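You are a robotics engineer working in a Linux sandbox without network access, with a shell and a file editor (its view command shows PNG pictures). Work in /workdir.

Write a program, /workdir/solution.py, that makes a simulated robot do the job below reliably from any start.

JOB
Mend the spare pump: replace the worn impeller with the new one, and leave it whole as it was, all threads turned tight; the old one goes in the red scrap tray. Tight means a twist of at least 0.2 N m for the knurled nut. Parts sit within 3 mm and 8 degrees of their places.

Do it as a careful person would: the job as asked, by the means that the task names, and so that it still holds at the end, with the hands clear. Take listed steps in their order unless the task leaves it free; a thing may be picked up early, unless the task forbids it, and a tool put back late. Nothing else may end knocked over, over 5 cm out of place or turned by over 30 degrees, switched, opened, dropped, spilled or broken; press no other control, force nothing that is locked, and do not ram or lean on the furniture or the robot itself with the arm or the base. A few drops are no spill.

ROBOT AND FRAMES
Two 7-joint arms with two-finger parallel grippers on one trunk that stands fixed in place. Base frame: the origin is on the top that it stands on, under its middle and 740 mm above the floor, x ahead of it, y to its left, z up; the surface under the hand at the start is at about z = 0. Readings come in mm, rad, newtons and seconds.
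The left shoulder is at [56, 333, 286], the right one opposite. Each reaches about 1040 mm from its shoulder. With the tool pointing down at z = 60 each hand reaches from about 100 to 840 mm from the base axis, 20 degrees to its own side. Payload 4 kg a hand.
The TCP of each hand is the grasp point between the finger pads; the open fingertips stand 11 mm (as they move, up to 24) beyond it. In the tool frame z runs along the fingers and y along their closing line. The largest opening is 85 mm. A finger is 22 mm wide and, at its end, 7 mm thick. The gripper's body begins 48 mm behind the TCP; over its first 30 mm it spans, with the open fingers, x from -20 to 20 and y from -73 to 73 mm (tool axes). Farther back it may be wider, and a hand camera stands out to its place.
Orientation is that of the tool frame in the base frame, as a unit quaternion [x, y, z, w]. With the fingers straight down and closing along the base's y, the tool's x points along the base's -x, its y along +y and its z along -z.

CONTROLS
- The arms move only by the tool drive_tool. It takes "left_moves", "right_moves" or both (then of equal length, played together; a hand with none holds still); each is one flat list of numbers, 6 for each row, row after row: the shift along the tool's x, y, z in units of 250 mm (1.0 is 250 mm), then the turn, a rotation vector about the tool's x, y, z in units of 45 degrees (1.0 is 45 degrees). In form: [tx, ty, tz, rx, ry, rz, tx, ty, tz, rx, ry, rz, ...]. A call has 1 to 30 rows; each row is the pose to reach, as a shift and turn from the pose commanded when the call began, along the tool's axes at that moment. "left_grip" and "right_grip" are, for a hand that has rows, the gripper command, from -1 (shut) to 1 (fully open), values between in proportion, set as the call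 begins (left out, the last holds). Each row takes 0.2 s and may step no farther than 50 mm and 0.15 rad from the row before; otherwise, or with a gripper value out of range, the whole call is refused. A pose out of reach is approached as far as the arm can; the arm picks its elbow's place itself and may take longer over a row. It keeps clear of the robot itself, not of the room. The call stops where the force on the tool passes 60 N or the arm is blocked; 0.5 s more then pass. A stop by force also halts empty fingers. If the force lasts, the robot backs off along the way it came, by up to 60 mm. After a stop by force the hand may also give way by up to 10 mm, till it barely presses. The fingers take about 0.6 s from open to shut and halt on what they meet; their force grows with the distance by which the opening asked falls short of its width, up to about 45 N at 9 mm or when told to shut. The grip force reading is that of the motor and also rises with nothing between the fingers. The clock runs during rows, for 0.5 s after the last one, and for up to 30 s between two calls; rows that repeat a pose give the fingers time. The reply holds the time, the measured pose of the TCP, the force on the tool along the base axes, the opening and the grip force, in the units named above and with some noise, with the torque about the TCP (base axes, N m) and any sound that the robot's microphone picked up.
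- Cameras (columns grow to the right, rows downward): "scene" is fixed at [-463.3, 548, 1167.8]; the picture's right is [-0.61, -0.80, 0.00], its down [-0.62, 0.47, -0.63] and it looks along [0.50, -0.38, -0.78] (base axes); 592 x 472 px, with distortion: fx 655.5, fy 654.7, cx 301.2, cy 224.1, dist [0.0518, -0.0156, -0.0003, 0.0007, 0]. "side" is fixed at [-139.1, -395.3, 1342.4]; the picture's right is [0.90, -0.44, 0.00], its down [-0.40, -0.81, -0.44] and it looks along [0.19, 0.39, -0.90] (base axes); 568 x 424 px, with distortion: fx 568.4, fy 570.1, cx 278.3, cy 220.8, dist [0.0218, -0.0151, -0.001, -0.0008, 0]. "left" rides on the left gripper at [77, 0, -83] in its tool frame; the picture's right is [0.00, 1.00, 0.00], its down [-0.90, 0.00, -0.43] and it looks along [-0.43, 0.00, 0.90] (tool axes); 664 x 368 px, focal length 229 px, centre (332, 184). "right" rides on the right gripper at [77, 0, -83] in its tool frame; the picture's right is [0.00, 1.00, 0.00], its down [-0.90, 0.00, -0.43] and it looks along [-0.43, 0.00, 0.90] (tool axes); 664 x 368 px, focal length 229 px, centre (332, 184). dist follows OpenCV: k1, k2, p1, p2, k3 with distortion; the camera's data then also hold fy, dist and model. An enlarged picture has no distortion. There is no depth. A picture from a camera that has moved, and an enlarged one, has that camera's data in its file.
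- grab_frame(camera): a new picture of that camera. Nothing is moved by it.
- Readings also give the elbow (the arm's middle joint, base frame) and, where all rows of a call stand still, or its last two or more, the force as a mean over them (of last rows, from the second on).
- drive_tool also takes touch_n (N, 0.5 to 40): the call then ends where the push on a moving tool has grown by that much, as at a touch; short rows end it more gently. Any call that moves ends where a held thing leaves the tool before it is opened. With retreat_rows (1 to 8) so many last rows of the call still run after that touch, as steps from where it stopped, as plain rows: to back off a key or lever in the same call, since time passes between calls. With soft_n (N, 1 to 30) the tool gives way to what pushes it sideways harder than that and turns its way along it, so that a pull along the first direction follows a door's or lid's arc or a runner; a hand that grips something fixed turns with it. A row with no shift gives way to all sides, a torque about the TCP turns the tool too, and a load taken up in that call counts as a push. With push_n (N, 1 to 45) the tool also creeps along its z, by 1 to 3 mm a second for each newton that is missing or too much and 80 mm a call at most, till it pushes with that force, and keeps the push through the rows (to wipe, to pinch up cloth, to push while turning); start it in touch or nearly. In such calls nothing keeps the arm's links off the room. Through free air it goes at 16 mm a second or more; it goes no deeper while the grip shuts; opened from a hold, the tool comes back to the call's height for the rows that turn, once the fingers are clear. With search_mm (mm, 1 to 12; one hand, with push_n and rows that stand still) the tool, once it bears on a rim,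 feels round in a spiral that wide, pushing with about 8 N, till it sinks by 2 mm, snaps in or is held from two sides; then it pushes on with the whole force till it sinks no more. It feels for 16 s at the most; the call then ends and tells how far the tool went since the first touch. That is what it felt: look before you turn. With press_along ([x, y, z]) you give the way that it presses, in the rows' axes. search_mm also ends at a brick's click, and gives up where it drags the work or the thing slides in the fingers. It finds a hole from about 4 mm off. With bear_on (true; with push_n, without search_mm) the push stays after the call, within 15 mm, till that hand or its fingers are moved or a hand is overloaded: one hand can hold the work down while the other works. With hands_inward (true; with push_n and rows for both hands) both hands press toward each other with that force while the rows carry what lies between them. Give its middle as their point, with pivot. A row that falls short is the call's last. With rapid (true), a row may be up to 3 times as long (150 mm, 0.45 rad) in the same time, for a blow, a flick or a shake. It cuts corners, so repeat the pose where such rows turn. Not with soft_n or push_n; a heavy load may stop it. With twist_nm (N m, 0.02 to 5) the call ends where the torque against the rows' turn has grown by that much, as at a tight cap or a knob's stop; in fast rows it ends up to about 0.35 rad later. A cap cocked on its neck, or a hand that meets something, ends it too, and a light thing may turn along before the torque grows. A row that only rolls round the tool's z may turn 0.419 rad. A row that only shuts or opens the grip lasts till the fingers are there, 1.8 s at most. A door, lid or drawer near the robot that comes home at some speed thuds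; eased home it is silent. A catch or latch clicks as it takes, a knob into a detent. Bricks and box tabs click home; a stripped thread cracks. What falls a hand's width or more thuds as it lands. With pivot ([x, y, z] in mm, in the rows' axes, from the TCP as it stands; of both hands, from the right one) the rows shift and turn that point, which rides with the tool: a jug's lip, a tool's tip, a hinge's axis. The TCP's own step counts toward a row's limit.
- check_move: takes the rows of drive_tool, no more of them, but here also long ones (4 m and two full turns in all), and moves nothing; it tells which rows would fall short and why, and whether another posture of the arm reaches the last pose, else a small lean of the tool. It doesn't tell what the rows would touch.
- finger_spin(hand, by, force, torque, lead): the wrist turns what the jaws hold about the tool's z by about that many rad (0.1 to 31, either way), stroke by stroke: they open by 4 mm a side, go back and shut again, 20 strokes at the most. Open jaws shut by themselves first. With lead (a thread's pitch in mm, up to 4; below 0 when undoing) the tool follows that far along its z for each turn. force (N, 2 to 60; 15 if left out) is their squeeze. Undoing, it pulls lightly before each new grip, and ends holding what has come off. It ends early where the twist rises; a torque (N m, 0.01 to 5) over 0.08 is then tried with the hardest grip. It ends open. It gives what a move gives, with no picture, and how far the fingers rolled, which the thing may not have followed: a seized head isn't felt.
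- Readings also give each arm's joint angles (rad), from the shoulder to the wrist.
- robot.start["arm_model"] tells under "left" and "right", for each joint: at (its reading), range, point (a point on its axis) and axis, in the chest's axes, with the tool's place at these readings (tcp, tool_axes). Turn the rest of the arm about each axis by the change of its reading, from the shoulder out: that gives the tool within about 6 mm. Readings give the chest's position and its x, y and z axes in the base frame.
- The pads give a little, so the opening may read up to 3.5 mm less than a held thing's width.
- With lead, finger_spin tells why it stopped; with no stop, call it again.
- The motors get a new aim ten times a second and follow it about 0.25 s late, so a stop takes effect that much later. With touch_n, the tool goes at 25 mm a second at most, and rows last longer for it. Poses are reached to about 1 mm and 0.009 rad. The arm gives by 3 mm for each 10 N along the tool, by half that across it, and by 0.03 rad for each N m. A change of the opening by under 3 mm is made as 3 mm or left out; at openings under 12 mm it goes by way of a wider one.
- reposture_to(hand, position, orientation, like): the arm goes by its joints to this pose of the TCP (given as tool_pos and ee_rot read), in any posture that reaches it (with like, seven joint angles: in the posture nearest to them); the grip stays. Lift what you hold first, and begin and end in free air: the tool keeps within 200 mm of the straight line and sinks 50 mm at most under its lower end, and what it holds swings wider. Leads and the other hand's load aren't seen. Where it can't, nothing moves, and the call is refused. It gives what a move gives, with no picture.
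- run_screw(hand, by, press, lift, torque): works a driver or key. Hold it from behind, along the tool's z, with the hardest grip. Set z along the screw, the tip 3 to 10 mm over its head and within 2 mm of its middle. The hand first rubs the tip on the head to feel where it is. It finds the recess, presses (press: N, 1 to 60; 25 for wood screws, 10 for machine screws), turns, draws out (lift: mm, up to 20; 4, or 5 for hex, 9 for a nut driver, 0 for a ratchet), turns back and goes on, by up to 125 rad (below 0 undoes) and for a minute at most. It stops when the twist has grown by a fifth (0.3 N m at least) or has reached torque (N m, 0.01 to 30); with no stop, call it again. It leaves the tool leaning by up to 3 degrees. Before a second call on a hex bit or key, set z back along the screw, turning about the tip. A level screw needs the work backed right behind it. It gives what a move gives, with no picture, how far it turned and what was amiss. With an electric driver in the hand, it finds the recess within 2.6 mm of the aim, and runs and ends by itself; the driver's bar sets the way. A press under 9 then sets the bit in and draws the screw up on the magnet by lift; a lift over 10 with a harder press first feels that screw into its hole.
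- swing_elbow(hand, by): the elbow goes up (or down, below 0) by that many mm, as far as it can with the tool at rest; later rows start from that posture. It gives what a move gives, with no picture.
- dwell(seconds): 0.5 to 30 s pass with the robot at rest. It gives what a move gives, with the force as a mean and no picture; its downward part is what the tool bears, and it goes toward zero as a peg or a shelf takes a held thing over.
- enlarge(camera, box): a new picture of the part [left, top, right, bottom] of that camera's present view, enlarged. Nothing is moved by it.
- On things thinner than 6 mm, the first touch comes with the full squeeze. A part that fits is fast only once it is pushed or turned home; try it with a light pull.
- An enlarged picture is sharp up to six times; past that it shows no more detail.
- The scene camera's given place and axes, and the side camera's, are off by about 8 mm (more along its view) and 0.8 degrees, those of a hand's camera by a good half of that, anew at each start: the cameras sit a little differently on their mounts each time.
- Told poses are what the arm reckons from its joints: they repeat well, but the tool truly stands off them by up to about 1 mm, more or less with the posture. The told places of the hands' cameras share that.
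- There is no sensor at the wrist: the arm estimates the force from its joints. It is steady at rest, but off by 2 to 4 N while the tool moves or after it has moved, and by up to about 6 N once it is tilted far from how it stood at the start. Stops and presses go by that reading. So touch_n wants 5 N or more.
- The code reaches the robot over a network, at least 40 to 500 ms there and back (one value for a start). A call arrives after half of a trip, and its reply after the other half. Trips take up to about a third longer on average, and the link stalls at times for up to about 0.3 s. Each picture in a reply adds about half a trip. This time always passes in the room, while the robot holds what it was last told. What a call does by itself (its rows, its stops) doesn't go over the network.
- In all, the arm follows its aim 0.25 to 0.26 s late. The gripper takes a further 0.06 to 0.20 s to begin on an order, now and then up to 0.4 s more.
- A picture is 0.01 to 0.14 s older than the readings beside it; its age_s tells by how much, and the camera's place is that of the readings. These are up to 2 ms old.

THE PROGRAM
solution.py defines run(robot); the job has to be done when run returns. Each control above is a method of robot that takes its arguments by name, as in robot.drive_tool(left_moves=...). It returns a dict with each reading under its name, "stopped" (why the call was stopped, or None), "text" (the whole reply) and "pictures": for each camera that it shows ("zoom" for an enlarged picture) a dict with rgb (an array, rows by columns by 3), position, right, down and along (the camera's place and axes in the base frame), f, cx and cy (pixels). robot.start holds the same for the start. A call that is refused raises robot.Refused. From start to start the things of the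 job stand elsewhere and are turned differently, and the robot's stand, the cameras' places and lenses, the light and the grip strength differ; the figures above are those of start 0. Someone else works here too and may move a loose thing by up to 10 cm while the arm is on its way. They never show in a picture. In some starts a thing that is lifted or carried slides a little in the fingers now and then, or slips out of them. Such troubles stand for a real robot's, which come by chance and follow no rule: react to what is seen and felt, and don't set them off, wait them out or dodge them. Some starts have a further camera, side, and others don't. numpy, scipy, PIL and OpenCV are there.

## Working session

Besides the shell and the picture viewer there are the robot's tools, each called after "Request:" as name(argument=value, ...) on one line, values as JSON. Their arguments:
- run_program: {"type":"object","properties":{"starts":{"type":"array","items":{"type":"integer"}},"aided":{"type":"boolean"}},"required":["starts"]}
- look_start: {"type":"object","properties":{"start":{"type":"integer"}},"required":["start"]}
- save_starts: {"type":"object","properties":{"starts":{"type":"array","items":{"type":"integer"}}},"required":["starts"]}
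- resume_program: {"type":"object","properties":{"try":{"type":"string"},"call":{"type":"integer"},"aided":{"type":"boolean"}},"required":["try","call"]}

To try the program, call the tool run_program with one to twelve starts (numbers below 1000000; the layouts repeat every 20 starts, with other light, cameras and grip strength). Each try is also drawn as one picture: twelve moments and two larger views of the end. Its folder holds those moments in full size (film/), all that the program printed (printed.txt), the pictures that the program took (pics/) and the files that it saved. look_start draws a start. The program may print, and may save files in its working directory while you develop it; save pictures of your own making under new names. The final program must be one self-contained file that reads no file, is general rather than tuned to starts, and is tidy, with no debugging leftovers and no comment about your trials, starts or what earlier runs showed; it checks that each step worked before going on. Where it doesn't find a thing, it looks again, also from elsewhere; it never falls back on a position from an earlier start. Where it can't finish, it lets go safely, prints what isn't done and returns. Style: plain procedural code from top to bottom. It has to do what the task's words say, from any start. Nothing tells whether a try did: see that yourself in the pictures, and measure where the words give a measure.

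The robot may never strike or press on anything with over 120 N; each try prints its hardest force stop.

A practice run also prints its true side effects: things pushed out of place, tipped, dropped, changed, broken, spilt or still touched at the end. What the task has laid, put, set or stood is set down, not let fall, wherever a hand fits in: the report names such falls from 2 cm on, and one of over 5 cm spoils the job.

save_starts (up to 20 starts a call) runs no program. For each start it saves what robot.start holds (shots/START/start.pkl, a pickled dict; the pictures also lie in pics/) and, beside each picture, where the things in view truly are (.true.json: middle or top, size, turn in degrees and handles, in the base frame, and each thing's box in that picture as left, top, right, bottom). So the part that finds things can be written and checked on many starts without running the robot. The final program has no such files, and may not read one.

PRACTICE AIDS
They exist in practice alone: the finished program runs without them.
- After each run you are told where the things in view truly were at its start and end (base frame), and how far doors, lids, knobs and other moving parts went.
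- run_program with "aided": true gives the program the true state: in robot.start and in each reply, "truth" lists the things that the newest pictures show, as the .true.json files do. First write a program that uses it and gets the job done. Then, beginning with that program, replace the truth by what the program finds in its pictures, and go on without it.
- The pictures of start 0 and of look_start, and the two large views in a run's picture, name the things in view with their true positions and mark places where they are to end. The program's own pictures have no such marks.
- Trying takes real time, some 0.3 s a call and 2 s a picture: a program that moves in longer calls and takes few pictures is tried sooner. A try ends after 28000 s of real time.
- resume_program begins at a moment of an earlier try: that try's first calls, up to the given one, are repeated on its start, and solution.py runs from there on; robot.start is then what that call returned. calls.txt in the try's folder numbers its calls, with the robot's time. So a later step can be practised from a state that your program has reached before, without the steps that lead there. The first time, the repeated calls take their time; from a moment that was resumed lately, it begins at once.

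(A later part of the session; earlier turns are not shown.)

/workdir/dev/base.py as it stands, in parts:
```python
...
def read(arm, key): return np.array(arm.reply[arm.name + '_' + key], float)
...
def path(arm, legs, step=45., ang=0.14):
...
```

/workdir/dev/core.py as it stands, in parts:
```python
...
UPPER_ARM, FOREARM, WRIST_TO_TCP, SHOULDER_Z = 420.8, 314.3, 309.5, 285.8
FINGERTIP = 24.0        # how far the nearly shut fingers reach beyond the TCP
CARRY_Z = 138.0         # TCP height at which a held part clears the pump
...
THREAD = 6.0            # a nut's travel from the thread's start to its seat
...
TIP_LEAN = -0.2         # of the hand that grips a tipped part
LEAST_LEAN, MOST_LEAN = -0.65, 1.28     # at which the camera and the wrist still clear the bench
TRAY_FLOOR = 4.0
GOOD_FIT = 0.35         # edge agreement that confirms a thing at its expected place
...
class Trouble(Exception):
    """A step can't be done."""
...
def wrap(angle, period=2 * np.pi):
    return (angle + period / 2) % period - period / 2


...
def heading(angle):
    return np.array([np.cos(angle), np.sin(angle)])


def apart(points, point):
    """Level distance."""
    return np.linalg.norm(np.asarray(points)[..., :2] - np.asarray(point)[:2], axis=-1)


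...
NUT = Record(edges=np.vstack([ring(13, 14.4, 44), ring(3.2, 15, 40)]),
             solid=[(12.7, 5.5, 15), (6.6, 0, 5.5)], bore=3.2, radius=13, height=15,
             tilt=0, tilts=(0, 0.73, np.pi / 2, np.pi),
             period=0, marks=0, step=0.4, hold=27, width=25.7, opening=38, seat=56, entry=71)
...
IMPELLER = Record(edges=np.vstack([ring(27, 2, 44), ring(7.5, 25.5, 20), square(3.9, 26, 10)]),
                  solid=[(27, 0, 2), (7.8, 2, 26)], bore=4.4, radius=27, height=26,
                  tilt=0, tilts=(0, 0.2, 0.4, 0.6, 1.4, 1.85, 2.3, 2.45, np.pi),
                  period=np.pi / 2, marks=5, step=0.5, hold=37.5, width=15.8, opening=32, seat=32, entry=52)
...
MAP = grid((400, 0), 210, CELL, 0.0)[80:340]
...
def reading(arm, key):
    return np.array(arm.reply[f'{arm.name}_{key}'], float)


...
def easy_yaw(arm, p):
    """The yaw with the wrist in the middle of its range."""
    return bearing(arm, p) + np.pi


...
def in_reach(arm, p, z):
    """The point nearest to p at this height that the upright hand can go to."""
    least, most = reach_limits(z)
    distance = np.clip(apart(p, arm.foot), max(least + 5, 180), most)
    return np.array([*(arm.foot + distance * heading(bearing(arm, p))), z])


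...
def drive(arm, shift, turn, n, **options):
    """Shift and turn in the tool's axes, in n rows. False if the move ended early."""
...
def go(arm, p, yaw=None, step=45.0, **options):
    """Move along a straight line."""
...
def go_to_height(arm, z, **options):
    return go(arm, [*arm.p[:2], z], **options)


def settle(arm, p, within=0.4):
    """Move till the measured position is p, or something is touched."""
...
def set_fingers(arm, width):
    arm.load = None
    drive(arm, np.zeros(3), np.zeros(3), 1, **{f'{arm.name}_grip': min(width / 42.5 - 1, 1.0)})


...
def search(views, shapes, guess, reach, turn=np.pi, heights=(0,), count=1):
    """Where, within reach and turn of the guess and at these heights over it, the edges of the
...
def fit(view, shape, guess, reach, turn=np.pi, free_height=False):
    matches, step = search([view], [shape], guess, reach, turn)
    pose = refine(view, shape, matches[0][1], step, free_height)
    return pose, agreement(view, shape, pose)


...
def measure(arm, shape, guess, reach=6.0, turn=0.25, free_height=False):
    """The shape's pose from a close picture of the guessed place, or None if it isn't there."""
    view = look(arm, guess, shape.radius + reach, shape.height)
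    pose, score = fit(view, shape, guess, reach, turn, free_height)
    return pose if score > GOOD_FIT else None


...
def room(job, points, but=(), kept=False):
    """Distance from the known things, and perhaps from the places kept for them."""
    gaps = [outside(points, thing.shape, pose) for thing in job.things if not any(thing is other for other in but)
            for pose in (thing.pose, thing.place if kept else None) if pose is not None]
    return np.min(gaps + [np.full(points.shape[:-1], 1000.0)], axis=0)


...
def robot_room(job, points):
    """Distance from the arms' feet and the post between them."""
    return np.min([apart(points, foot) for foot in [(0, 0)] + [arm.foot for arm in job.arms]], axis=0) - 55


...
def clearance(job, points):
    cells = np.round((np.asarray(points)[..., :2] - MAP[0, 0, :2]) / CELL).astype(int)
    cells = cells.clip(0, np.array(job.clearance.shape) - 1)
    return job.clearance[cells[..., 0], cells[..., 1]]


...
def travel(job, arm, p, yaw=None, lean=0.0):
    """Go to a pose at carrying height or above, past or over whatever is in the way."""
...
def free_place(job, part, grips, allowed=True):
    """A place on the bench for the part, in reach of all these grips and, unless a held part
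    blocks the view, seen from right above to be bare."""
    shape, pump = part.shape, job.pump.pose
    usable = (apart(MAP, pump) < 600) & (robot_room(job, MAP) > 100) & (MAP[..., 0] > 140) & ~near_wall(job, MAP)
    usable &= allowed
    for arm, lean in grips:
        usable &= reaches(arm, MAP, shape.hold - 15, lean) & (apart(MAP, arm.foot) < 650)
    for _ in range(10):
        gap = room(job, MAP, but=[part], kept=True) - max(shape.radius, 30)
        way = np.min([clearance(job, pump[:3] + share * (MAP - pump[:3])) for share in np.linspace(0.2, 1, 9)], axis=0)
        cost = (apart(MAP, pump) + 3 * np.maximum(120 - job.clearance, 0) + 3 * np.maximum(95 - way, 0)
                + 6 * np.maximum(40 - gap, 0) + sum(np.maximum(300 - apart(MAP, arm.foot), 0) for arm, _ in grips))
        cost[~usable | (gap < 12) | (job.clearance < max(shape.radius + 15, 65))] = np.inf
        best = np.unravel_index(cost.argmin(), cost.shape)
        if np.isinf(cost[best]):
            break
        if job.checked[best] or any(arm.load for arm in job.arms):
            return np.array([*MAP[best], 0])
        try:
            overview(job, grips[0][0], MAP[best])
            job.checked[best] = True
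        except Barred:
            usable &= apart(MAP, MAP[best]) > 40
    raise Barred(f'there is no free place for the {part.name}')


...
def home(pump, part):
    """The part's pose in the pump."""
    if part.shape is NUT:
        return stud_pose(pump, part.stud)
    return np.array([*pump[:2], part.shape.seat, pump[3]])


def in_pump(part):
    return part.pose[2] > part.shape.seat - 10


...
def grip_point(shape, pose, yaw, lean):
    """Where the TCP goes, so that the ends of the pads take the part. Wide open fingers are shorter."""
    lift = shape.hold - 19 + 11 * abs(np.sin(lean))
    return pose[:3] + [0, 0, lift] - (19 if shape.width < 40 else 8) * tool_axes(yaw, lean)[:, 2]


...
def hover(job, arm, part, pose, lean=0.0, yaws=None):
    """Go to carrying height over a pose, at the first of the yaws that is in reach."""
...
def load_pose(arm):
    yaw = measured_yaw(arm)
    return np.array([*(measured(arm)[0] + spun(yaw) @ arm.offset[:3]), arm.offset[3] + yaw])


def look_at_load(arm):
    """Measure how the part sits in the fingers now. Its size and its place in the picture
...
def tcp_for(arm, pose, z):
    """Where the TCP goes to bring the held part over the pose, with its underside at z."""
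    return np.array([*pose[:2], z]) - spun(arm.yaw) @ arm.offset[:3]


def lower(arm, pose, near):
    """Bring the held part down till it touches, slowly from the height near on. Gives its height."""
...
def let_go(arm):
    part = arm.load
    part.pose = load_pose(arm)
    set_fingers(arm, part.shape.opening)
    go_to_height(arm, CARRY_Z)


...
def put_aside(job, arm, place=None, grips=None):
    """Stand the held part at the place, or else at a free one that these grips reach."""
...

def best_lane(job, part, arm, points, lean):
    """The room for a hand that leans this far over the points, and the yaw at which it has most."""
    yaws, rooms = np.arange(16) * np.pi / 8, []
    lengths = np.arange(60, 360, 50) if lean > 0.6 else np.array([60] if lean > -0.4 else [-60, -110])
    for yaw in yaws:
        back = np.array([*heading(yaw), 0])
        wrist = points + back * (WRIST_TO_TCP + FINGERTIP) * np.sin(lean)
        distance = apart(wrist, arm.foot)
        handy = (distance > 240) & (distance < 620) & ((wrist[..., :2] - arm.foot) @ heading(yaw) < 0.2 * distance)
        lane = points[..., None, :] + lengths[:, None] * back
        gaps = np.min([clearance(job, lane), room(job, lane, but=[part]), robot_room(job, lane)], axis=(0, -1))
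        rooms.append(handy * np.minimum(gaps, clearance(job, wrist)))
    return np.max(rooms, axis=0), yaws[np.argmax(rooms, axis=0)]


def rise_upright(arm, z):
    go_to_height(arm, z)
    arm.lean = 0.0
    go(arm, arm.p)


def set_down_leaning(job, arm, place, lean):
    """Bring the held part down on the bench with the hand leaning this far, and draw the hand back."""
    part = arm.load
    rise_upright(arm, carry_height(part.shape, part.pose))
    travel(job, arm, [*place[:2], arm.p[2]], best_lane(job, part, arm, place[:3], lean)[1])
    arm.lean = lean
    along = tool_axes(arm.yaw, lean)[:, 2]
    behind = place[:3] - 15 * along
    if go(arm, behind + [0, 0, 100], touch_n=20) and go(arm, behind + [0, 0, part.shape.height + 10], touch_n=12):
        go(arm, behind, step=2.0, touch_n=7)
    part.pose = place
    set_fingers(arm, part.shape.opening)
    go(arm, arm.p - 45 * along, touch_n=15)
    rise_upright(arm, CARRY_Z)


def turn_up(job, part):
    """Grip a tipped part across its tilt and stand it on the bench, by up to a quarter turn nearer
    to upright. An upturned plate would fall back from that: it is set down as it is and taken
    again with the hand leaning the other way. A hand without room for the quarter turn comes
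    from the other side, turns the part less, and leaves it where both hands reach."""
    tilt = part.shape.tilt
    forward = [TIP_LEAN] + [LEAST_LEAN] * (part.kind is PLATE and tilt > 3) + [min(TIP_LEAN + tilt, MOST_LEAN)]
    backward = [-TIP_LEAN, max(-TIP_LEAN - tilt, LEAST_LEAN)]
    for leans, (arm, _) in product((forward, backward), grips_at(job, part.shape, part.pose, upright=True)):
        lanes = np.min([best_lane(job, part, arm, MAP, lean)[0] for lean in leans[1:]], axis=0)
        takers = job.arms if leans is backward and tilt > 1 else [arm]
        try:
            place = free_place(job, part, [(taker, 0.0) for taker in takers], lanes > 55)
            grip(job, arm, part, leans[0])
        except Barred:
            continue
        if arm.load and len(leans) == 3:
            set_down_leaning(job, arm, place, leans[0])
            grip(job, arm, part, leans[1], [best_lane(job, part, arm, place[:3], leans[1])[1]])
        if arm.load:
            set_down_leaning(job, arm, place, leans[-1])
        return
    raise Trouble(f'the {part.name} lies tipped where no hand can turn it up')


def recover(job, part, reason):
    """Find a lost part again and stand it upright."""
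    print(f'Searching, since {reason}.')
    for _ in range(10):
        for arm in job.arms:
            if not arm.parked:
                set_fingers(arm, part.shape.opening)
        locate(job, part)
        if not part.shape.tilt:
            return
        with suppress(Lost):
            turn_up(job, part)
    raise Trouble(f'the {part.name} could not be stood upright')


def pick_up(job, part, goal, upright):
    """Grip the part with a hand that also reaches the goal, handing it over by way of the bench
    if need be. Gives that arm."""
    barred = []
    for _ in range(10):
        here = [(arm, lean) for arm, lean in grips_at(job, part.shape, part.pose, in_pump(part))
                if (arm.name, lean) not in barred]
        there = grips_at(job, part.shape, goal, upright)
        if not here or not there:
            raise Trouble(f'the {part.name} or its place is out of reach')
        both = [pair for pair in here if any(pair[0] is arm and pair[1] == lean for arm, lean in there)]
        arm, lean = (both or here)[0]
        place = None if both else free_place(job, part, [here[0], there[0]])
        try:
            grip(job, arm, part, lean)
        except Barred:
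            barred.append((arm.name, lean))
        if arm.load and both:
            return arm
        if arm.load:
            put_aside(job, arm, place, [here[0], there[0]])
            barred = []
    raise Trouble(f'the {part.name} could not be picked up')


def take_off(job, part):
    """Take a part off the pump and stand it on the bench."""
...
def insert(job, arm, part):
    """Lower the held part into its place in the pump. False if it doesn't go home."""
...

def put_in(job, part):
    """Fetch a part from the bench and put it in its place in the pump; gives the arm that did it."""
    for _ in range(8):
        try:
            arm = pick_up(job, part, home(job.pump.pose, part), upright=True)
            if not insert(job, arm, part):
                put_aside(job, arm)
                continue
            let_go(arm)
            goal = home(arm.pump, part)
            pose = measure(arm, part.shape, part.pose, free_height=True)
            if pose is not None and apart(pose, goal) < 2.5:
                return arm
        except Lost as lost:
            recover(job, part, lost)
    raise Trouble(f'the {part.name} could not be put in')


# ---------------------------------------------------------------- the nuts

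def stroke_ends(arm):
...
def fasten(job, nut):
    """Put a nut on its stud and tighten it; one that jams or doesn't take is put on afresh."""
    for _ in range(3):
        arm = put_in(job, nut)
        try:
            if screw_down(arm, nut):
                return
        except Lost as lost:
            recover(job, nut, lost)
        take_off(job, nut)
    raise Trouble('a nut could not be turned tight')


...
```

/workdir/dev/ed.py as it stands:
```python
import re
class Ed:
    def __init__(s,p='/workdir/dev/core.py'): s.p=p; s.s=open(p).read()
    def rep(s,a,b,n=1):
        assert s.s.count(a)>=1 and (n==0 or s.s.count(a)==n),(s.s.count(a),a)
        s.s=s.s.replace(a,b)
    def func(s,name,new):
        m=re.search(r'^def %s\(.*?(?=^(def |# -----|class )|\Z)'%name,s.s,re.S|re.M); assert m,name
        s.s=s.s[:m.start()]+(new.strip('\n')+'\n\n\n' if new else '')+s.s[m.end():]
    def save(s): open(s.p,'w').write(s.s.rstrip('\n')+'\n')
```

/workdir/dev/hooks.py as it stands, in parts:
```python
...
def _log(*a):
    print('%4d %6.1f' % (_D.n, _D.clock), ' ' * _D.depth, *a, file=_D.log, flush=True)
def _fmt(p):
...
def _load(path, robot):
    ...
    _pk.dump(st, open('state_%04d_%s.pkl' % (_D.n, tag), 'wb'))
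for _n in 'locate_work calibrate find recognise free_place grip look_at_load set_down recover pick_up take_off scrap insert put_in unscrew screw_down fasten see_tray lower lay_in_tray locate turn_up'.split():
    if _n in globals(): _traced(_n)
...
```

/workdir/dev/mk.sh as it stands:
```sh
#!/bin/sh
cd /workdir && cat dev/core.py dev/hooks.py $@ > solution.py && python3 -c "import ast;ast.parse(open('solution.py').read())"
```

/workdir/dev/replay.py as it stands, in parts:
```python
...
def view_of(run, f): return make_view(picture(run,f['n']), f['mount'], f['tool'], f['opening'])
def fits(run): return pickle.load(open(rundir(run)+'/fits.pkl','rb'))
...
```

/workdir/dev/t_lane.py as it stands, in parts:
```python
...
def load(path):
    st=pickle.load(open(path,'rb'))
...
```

View /workdir/runs/051_start192/film.png

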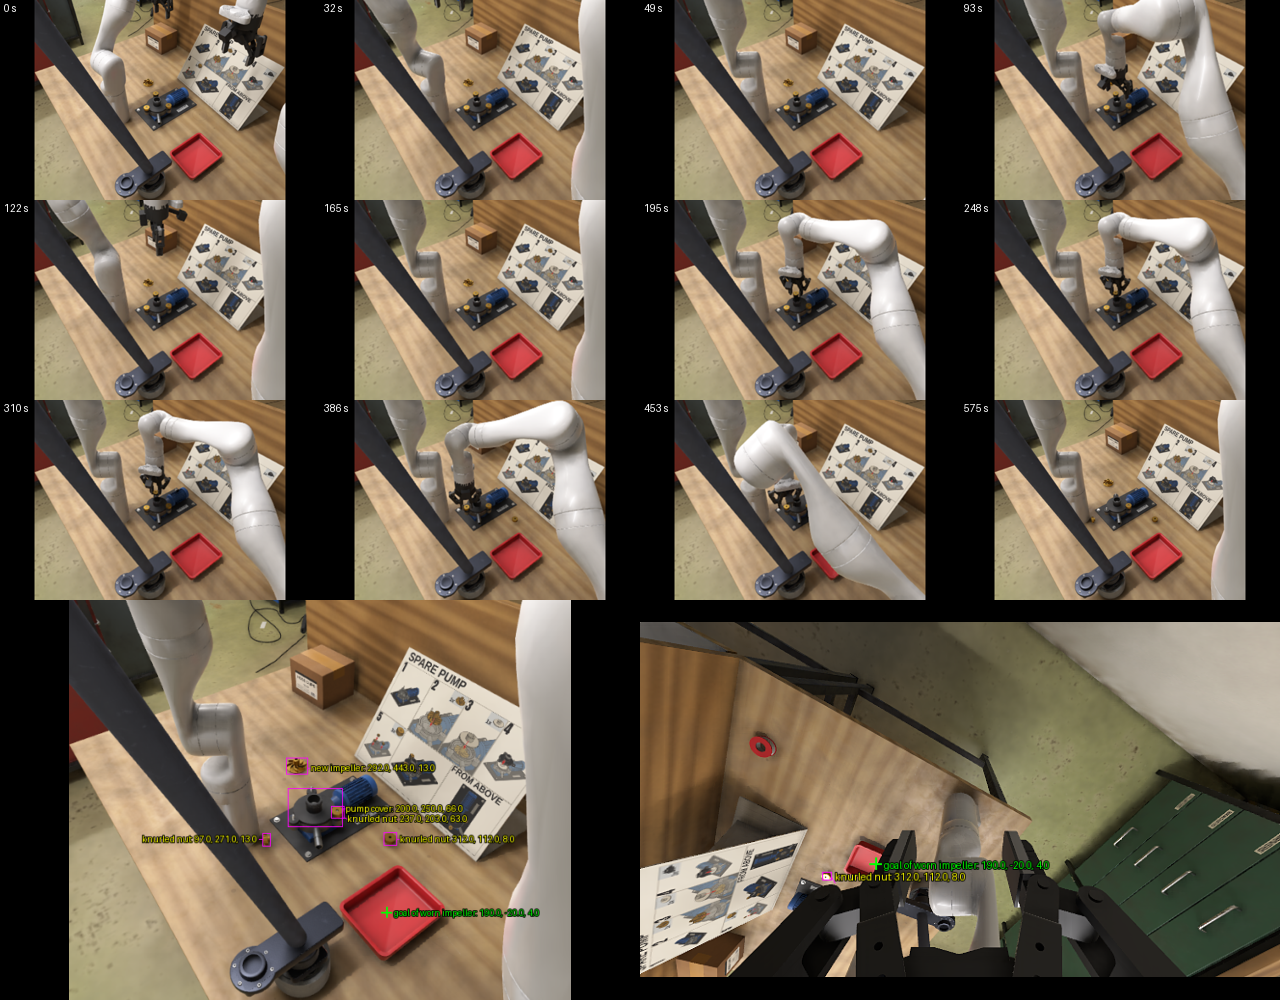

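```bash
cd /workdir; python3 dev/replay.py 051_start194:621,666,690,694,696,717 && echo ok; cat dev/kin.py | head -50
```

```text
ok
import numpy as np, pickle
from scipy.spatial.transform import Rotation as Rot
def fk(m, q, chest=(0,0,285.8)):
    R=np.eye(3); t=np.zeros(3); ax=[]; pts=[]
    for a,p,d in zip(m['axis'],m['point'],np.array(q)-m['at']):
        a=R@np.array(a)/np.linalg.norm(a); p=R@np.array(p)+t
        ax.append(a); pts.append(p+chest)
        Q=Rot.from_rotvec(a*d).as_matrix(); R=Q@R; t=Q@(t-p)+p
    return R@np.array(m['tcp'])+t+chest, R@np.array(m['tool_axes']).T, np.array(ax), np.array(pts)
if __name__=='__main__':
    s=pickle.load(open('shots/0/start.pkl','rb'))
    for h in ('left','right'):
        m=s['arm_model'][h]
        p,R,ax,pts=fk(m,np.zeros(7)); print(h,p.round(1),R.round(2).tolist()); print(np.c_[ax,pts].round(2))
    m=s['arm_model']['left']
    q=np.array([0.143, 0.532, -1.225, 2.059, 0.611, 0.986, 1.449])
    print(fk(m,q)[0])
    for W in ([1]*7,):
      q=np.array([0.143, 0.532, -1.225, 2.059, 0.611, 0.986, 1.449])
      for k in range(100):
        p,R,ax,pts=fk(m,q)
        J=np.r_[np.cross(ax,p-pts).T/1000,ax.T]
        q=q+np.linalg.pinv(J)@np.r_[np.array([-20,0,-40])/1000,0,0,-np.pi/2]/100
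      print(q.round(3),'\n real [0.171, 0.885, -1.499, 2.147, 0.99, 1.171, 2.548]')
    for i in range(20):
        s=pickle.load(open(f'shots/{i}/start.pkl','rb')); print(i,s['left_joint angles'],s['right_joint angles'], s['arm_model']['left']['point'][0], s['arm_model']['right']['point'][0])
```

View /workdir/view/s.png

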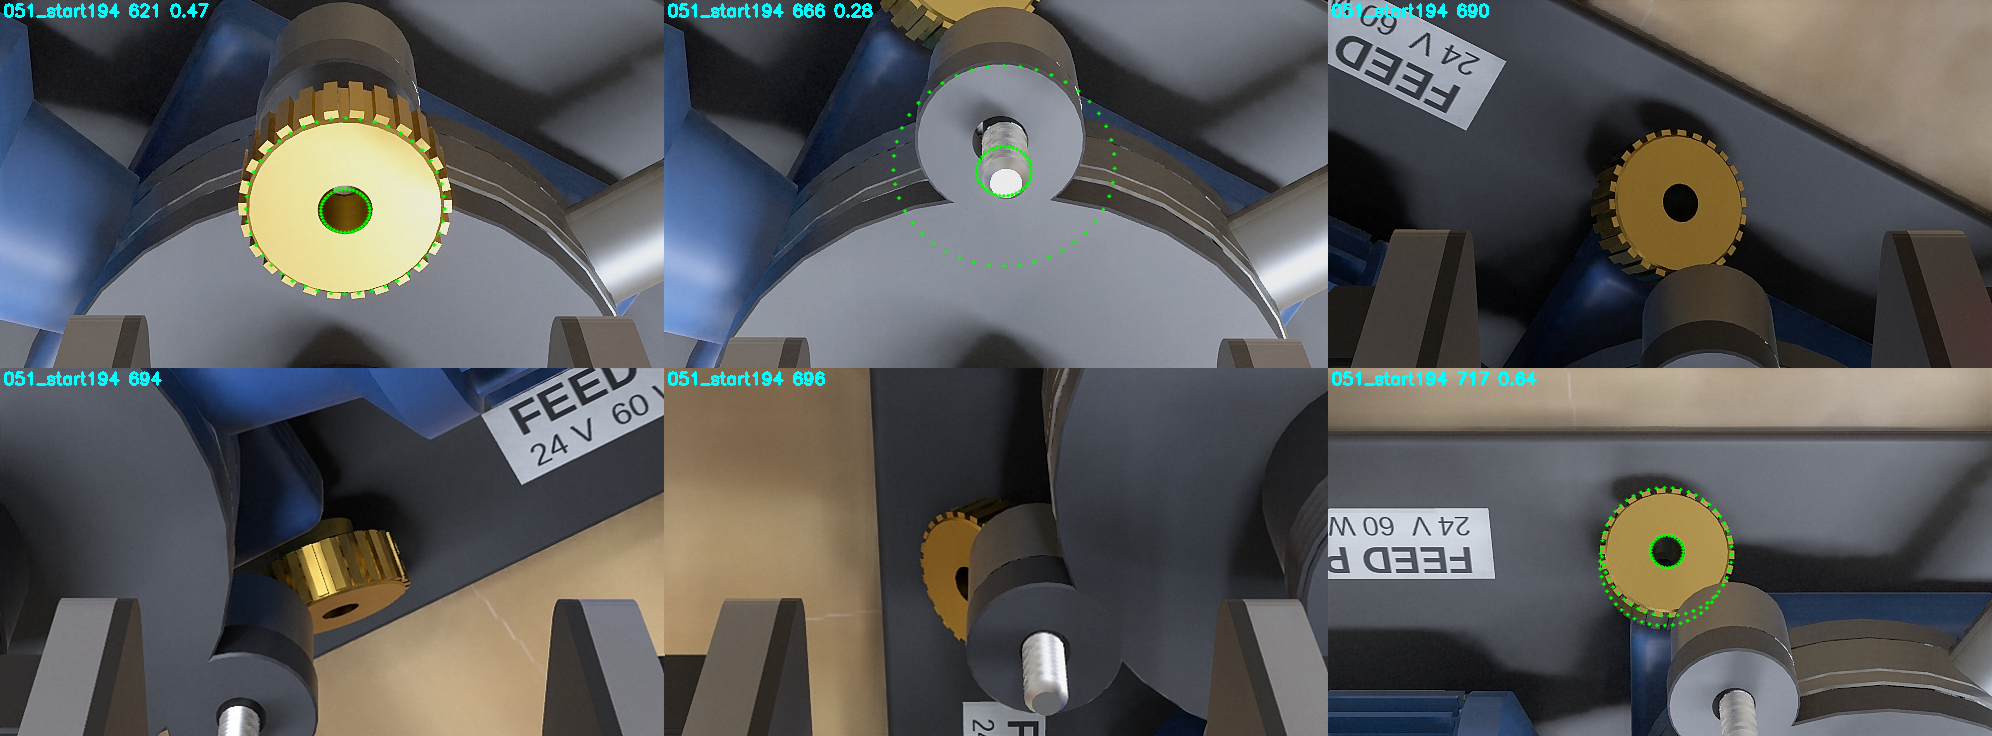

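```bash
cd /workdir; cat > dev/t_home.py <<'E'
import sys,re; sys.path.insert(0,'/workdir/dev')
from replay import *
from multiprocessing import Pool
def one(d):
    out=[]
    if not os.path.exists(d+'/fits.pkl') or not os.path.exists(d+'/log.txt'): return out
    L=open(d+'/log.txt').read().split('\n')
    if not any('locate_work' in l for l in L): return out
    try: F=fits(d)
    except Exception: return out
    goal=None; want=False
    for l in L:
        m=re.search(r'> lower \w+ \[([-\d. ]+)\]',l)
        if m: goal=np.array([float(x) for x in m.group(1).split()]); goal[3]=np.radians(goal[3])
        if '< insert True' in l: want=True
        elif want and ' fit ' in l:
            want=False; n=int(l.split()[0]); f=[f for f in F if f['n']==n][0]
            try: v=view_of(d,f)
            except Exception as e: continue
            sh=getattr(core,f['shape'])
            pose,score=fit(v,sh,goal,6,0.25)
            out.append((d.split('/')[-1],n,f['shape'],round(float(apart(f['pose'],goal)),1),round(float(f['score']),2),round(float(apart(pose,goal)),1),round(float(score),2),round(np.degrees(wrap(pose[3]-goal[3],sh.period or 1)),1), None if not f['truth'] else (f['truth'][0][:3]-goal[:3]).round(0)))
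    return out
ds=[d for d in sorted(glob.glob('/workdir/runs/0*')) if int(d.split('/')[-1][:3])>=30]
with Pool(8) as p: R=sum(p.map(one,ds),[])
for k in ('NUT','COVER','PLATE','IMPELLER'):
    r=[x for x in R if x[2]==k]; a=np.array([x[3:7] for x in r])
    print(k,len(r),'old dist',np.percentile(a[:,0],[50,90,100]),'new dist',np.percentile(a[:,2],[50,90,100]),'new score',np.percentile(a[:,3],[0,10,50]).round(2).tolist())
for x in R:
    if x[3]>2 or x[5]>1.6 or x[4]<.42 or x[6]<.42: print(x)
E
nproc; time python3 dev/t_home.py
```

```text
2
NUT 121 old dist [0.6 0.9 6.4] new dist [0.2 0.4 5.2] new score [0.28, 0.52, 0.56]
COVER 39 old dist [0.6 1.  1.3] new dist [0.7 0.9 1.1] new score [0.52, 0.55, 0.59]
PLATE 39 old dist [0.7 1.  1.2] new dist [0.6 1.1 1.2] new score [0.85, 0.86, 0.9]
IMPELLER 39 old dist [0.6 0.9 1.1] new dist [0.4 0.8 0.9] new score [0.67, 0.71, 0.75]
('051_start194', 621, 'NUT', 5.6, 0.47, 0.1, 0.56, np.float64(-0.0), array([-1., -1.,  0.]))
('051_start194', 645, 'NUT', 2.9, 0.48, 0.4, 0.57, np.float64(-0.0), array([-1., -1.,  0.]))
('051_start194', 666, 'NUT', 6.4, 0.28, 5.2, 0.28, np.float64(-0.0), array([ 11.,  -7., -64.]))
real	0m6.321s
user	0m11.510s
sys	0m0.423s
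```

```bash
cd /workdir/dev; cat x_many.py x_r160.py; cat > edit7.py <<'E'
from ed import Ed
e=Ed()
e.rep('''LEAST_LEAN, MOST_LEAN = -0.65, 1.28     # at which the camera and the wrist still clear the bench
''','''LOW_LEAN = 0.9          # of the hand that reaches into a corner
LEAST_LEAN, MOST_LEAN = -0.65, 1.28     # at which the camera and the wrist still clear the bench
LANES = np.arange(16) * np.pi / 8       # the yaws that a leaning hand chooses from
''')
e.func('best_lane','''
def lane_rooms(job, part, arm, points, lean):
    """For each of the lanes, the room for a hand that leans this far over the points."""
    rooms = []
    lengths = np.arange(60, 360, 50) if lean > 0.6 else np.array([60] if lean > -0.4 else [-60, -110])
    for yaw in LANES:
        back = np.array([*heading(yaw), 0])
        wrist = points + back * (WRIST_TO_TCP + FINGERTIP) * np.sin(lean)
        distance = apart(wrist, arm.foot)
        handy = (distance > 240) & (distance < 620) & ((wrist[..., :2] - arm.foot) @ heading(yaw) < 0.2 * distance)
        lane = points[..., None, :] + lengths[:, None] * back
        gaps = np.min([clearance(job, lane), room(job, lane, but=[part]), robot_room(job, lane)], axis=(0, -1))
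        rooms.append(handy * np.minimum(gaps, clearance(job, wrist)))
    return np.array(rooms)
''')
e.rep("best_lane(job, part, arm, place[:3], lean)[1])","LANES[lane_rooms(job, part, arm, place[:3], lean).argmax()])")
e.rep("best_lane(job, part, arm, MAP, lean)[0]","lane_rooms(job, part, arm, MAP, lean).max(0)")
e.rep("[best_lane(job, part, arm, place[:3], leans[1])[1]]","[LANES[lane_rooms(job, part, arm, place[:3], leans[1]).argmax()]]")
e.rep('''    from the other side, turns the part less, and leaves it where both hands reach."""''','''    from the other side, turns the part less, and leaves it where both hands reach.
    False if no hand can get to it."""''')
e.rep('''            set_down_leaning(job, arm, place, leans[-1])
        return
    raise Trouble(f'the {part.name} lies tipped where no hand can turn it up')
''','''            set_down_leaning(job, arm, place, leans[-1])
        return True
    return False


def draw_out(job, part):
    """Reach into a corner with the hand leaning far over, grip the part as it lies and draw it into the open."""
    lanes = [(gap, arm, yaw) for arm in job.arms
             for gap, yaw in zip(lane_rooms(job, part, arm, part.pose[:3], LOW_LEAN), LANES)
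             if gap > part.kind.radius and yaw not in part.misses]
    for _, arm, yaw in sorted(lanes, key=itemgetter(0), reverse=True):
        p = grip_point(part.shape, part.pose, yaw, LOW_LEAN)
        back, up = np.array([*heading(yaw), 0]), np.array([0, 0, 1])
        start, mouth, end = p + 140 * back + 110 * up, p + 35 * back + 8 * up, p + 90 * back + 8 * up
        try:
            travel(job, arm, in_reach(arm, start, start[2]), yaw)
        except Barred:
            continue
        part.misses.append(yaw)
        set_fingers(arm, part.shape.opening)
        arm.lean = LOW_LEAN
        if all(go(arm, stop, touch_n=10) for stop in (start, mouth, p)) or np.linalg.norm(arm.p - p) < 8:
            set_fingers(arm, 0)
            if reading(arm, 'grip_width') > 5 and go(arm, end, touch_n=18):
                go_to_height(arm, p[2] - part.pose[2] - 3, step=2.0, touch_n=7)
                part.pose, part.misses = np.array([*(part.pose[:2] + (end - p)[:2]), 0, part.pose[3]]), []
            set_fingers(arm, part.shape.opening)
        go(arm, arm.p + 35 * back + 8 * up, touch_n=15)
        go(arm, start, touch_n=15)
        rise_upright(arm, start[2])
        return
    raise Trouble(f'the {part.name} lies where no hand can get at it')
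''')
e.rep('''        with suppress(Lost):
            turn_up(job, part)
''','''        with suppress(Lost):
            if len(part.misses) > 1 or not turn_up(job, part):
                draw_out(job, part)
''')
e.rep('''        if not here or not there:
            raise Trouble(f'the {part.name} or its place is out of reach')
''','''        if not in_pump(part) and (not here or len(part.misses) > 2):
            draw_out(job, part)
            barred = []
            continue
        if not here or not there:
            raise Trouble(f'the {part.name} or its place is out of reach')
''')
e.rep('''    for _ in range(10):
        here = [(arm''','''    for _ in range(16):
        here = [(arm''')
e.func('insert','''
def seen_at(arm, shape, pose):
    """Whether a close picture shows the shape at this pose. Standing higher, it would seem to lie beyond."""
    seen = measure(arm, shape, pose)
    return seen is not None and apart(seen, pose) < 2.5


def has_sunk(arm, goal):
    """Whether the held part is down at its goal. A nut, which would fall if it weren't, has to be seen there."""
    height = load_pose(arm)[2] - goal[2]
    return height < 5 and seen_at(arm, NUT, goal) if arm.load.shape is NUT else height < 2.5


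def insert(job, arm, part, goal):
    """Lower the held part to its goal in the pump. False if it doesn't go home."""
    shape, yaws = part.shape, None
    if shape is not NUT:
        yaws = goal[3] - arm.offset[3] + (shape.period or 0.5) * np.array([0, 1, -1, 2])
    if shape is IMPELLER:
        yaws = sorted(yaws, key=lambda yaw: abs(wrap(yaw - easy_yaw(arm, goal))))
    if not hover(job, arm, part, goal, yaws=yaws):
        return False
    for _ in range(3):
        look_at_load(arm)
        go(arm, tcp_for(arm, goal, shape.entry + 6), touch_n=10)
        look_at_load(arm)
        turn = wrap(goal[3] - load_pose(arm)[3], shape.period) if shape.period else 0.0
        if abs(turn) > 0.005:
            go(arm, arm.p, arm.yaw + turn)
        settle(arm, tcp_for(arm, goal, shape.entry))
        lower(arm, goal, shape.entry - 1)
        if has_sunk(arm, goal):
            return True
        drive(arm, np.zeros(3), np.zeros(3), 3, push_n=10, search_mm=4)
        if has_sunk(arm, goal):
            return True
        if not go_to_height(arm, CARRY_Z, touch_n=12) and shape is NUT:
            return True  # its thread has caught
    return False
''')
e.func('put_in','''
def put_in(job, part):
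    """Fetch a part from the bench and put it in its place in the pump, a nut on the start of its thread;
    one that isn't right there is taken off first. Gives the arm that did it."""
    for _ in range(8):
        take_off(job, part)
        try:
            arm = pick_up(job, part, home(job.pump.pose, part), upright=True)
            goal = home(arm.pump, part) + [0, 0, THREAD * (part.shape is NUT), 0]
            if not insert(job, arm, part, goal):
                put_aside(job, arm)
                continue
            let_go(arm)
            part.pose = goal
            if seen_at(arm, part.shape, goal):
                return arm
        except Lost as lost:
            recover(job, part, lost)
    raise Trouble(f'the {part.name} could not be put in')
''')
e.rep('''            recover(job, nut, lost)
        take_off(job, nut)
''','''            recover(job, nut, lost)
''')
e.save()
E
python3 edit7.py && awk 'length>120' core.py; grep -n "best_lane" *.py | head; sed -i "s/lay_in_tray locate turn_up'/lay_in_tray locate turn_up draw_out has_sunk'/" hooks.py; python3 -c "import core"; ls ../runs/051_start192/*.pkl ../runs/051_start194/state*; tail -5 ../runs/051_start192/calls.txt
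```

```text
def _trial(job, part, rng):
    try:
        arm = pick_up(job, part, home(job.pump.pose, part), upright=True)
        go_to_height(arm, CARRY_Z)
        a, b = arm.p.copy(), np.array([*home(job.pump.pose, part)[:2], CARRY_Z])
        d = min(rng.uniform(15, 150), apart(a, b))
        way = (a - b) / apart(a, b)
        sign = rng.choice([-1, 1])
        p = b + way * (d - sign * 15)
        travel(job, arm, p, easy_yaw(arm, p) + rng.uniform(-1, 1))
        _log('DROP', part.name, _fmt(arm.p), round(d))
        go(arm, in_reach(arm, p + sign * way * 40, CARRY_Z), step=21, **{arm.name + '_grip': part.shape.opening / 42.5 - 1})
    except Lost:
        recover(job, part)
    part.place = None
    if part.pose[2] > 25: take_off(job, part)
def mend(job, to_do):
    rng = np.random.default_rng(int(abs(job.robot.start['left_tool_pos'][0] * 10 + job.robot.start['right_tool_pos'][1] * 1000)))
    locate_work(job)
    for part in job.nuts + [job.cover, job.plate, job.worn]:
        take_off(job, part)
        for _ in range(1 if part.kind is NUT else 2):
            try: _trial(job, part, rng)
            except Trouble as t:
                print('FAIL', t); _log('FAIL', t); clear_hands(job); part.shape = part.kind
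                break
def run(robot):
    robot = _Proxy(robot)
    job = _load('/workdir/runs/043_start160/state_0216_fasten.pkl', robot)
    clear_hands(job)
core_v10.py:1092:def best_lane(job, part, arm, points, lean):
core_v10.py:1117:    travel(job, arm, [*place[:2], arm.p[2]], best_lane(job, part, arm, place[:3], lean)[1])
core_v10.py:1138:        lanes = np.min([best_lane(job, part, arm, MAP, lean)[0] for lean in leans[1:]], axis=0)
core_v10.py:1147:            grip(job, arm, part, leans[1], [best_lane(job, part, arm, place[:3], leans[1])[1]])
core_v11.py:1092:def best_lane(job, part, arm, points, lean):
core_v11.py:1117:    travel(job, arm, [*place[:2], arm.p[2]], best_lane(job, part, arm, place[:3], lean)[1])
core_v11.py:1138:        lanes = np.min([best_lane(job, part, arm, MAP, lean)[0] for lean in leans[1:]], axis=0)
core_v11.py:1147:            grip(job, arm, part, leans[1], [best_lane(job, part, arm, place[:3], leans[1])[1]])
core_v12.py:1103:def best_lane(job, part, arm, points, lean):
core_v12.py:1128:    travel(job, arm, [*place[:2], arm.p[2]], best_lane(job, part, arm, place[:3], lean)[1])
../runs/051_start192/fits.pkl
../runs/051_start192/insp_0236.pkl
../runs/051_start192/insp_0245.pkl
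../runs/051_start192/insp_0248.pkl
../runs/051_start192/state_0068_locate_work.pkl
../runs/051_start192/state_0135_take_off.pkl
../runs/051_start192/state_0253_end.pkl
../runs/051_start194/state_0090_locate_work.pkl
../runs/051_start194/state_0157_take_off.pkl
../runs/051_start194/state_0223_take_off.pkl
../runs/051_start194/state_0290_take_off.pkl
../runs/051_start194/state_0309_take_off.pkl
../runs/051_start194/state_0330_take_off.pkl
../runs/051_start194/state_0353_scrap.pkl
../runs/051_start194/state_0381_put_in.pkl
../runs/051_start194/state_0405_put_in.pkl
../runs/051_start194/state_0429_put_in.pkl
../runs/051_start194/state_0452_put_in.pkl
../runs/051_start194/state_0508_fasten.pkl
../runs/051_start194/state_0533_put_in.pkl
../runs/051_start194/state_0587_fasten.pkl
../runs/051_start194/state_1072_end.pkl
249 562.9 s reposture_to
250 563.0 s enlarge
251 567.1 s drive_tool
252 569.4 s reposture_to
253 575.2 s reposture_to
```

```bash
cd /workdir/dev; cat > edit8.py <<'E'
from ed import Ed
e=Ed()
e.rep('''    """Reach into a corner with the hand leaning far over, grip the part as it lies and draw it into the open."""''',
'''    """Reach into a corner with the hand leaning far over, grip the part as it lies and draw it
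    into the open. False if no hand can get to it."""''')
e.rep('''        return
    raise Trouble(f'the {part.name} lies where no hand can get at it')
''','''        return True
    return False
''')
e.rep('''        with suppress(Lost):
            if len(part.misses) > 1 or not turn_up(job, part):
                draw_out(job, part)
''','''        ways = (draw_out, turn_up) if len(part.misses) % 3 == 2 else (turn_up, draw_out)
        with suppress(Lost):
            if not any(way(job, part) for way in ways):
                break
''')
e.rep('''    print(f'Searching, since {reason}.')
    for _ in range(10):''','''    print(f'Searching, since {reason}.')
    for _ in range(14):''')
e.rep('''        if not in_pump(part) and (not here or len(part.misses) > 2):
            draw_out(job, part)
''','''        if not in_pump(part) and (not here or len(part.misses) % 4 == 3) and draw_out(job, part):
''')
e.save()
E
python3 edit8.py; cat > x_c192.py <<'E'
def make_job(robot): return _load('/workdir/runs/051_start192/state_0253_end.pkl', robot)
def mend(job, to_do):
    part = job.nuts[1]; _log([_fmt(n.pose) for n in job.nuts])
    recover(job, part, 'test'); pick_up(job, part, home(job.pump.pose, part), True)
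E
cd ..; dev/mk.sh dev/x_c192.py
```

```text
(no output)
```

Request:
resume_program(try="051_start192", call=250, aided=true)

```text
start 192: the program ran to its end; ended at 833 s after 134 calls; force stops 0; side effects: none; picture: runs/052_start192/film.png
truly, at the start (base frame, mm): new impeller middle [292.0, 443.0, 13.0], turned 56.0 degrees; wear plate middle [210.0, 250.0, 53.0], turned -90.0 degrees; pump cover middle [200.0, 250.0, 66.0], turned -90.0 degrees; knurled nut middle [237.0, 203.0, 63.0], turned -90.0 degrees; knurled nut middle [237.0, 297.0, 63.0], turned -90.0 degrees; knurled nut middle [156.0, 250.0, 63.0], turned -90.0 degrees; worn impeller middle [210.0, 250.0, 45.0], turned -90.0 degrees; red scrap tray top [190.0, -20.0, 4.0], turned -90.0 degrees; parts box middle [560.0, 690.0, 58.0], turned -85.0 degrees; leaflet middle [521.0, 168.0, 133.0], turned -93.0 degrees; scrap tray middle [190.0, -20.0, 15.0], turned -90.0 degrees
truly, at the end (base frame, mm): new impeller middle [292.0, 443.0, 13.0], turned 56.0 degrees; wear plate middle [210.0, 250.0, 53.0], turned -90.0 degrees; pump cover middle [200.0, 250.0, 66.0], turned -89.0 degrees; knurled nut middle [237.0, 203.0, 63.0], turned -89.0 degrees; knurled nut middle [311.0, 111.0, 8.0], turned 25.0 degrees; knurled nut middle [308.0, 54.0, 8.0], turned 87.0 degrees; worn impeller middle [210.0, 250.0, 45.0], turned -90.0 degrees; red scrap tray top [190.0, -20.0, 4.0], turned -90.0 degrees
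Searching, since test.
Not done: open the pump; scrap the worn impeller; put in the new impeller; put back the wear plate and the cover; tighten the nuts
calls 115 clock 832.5
```

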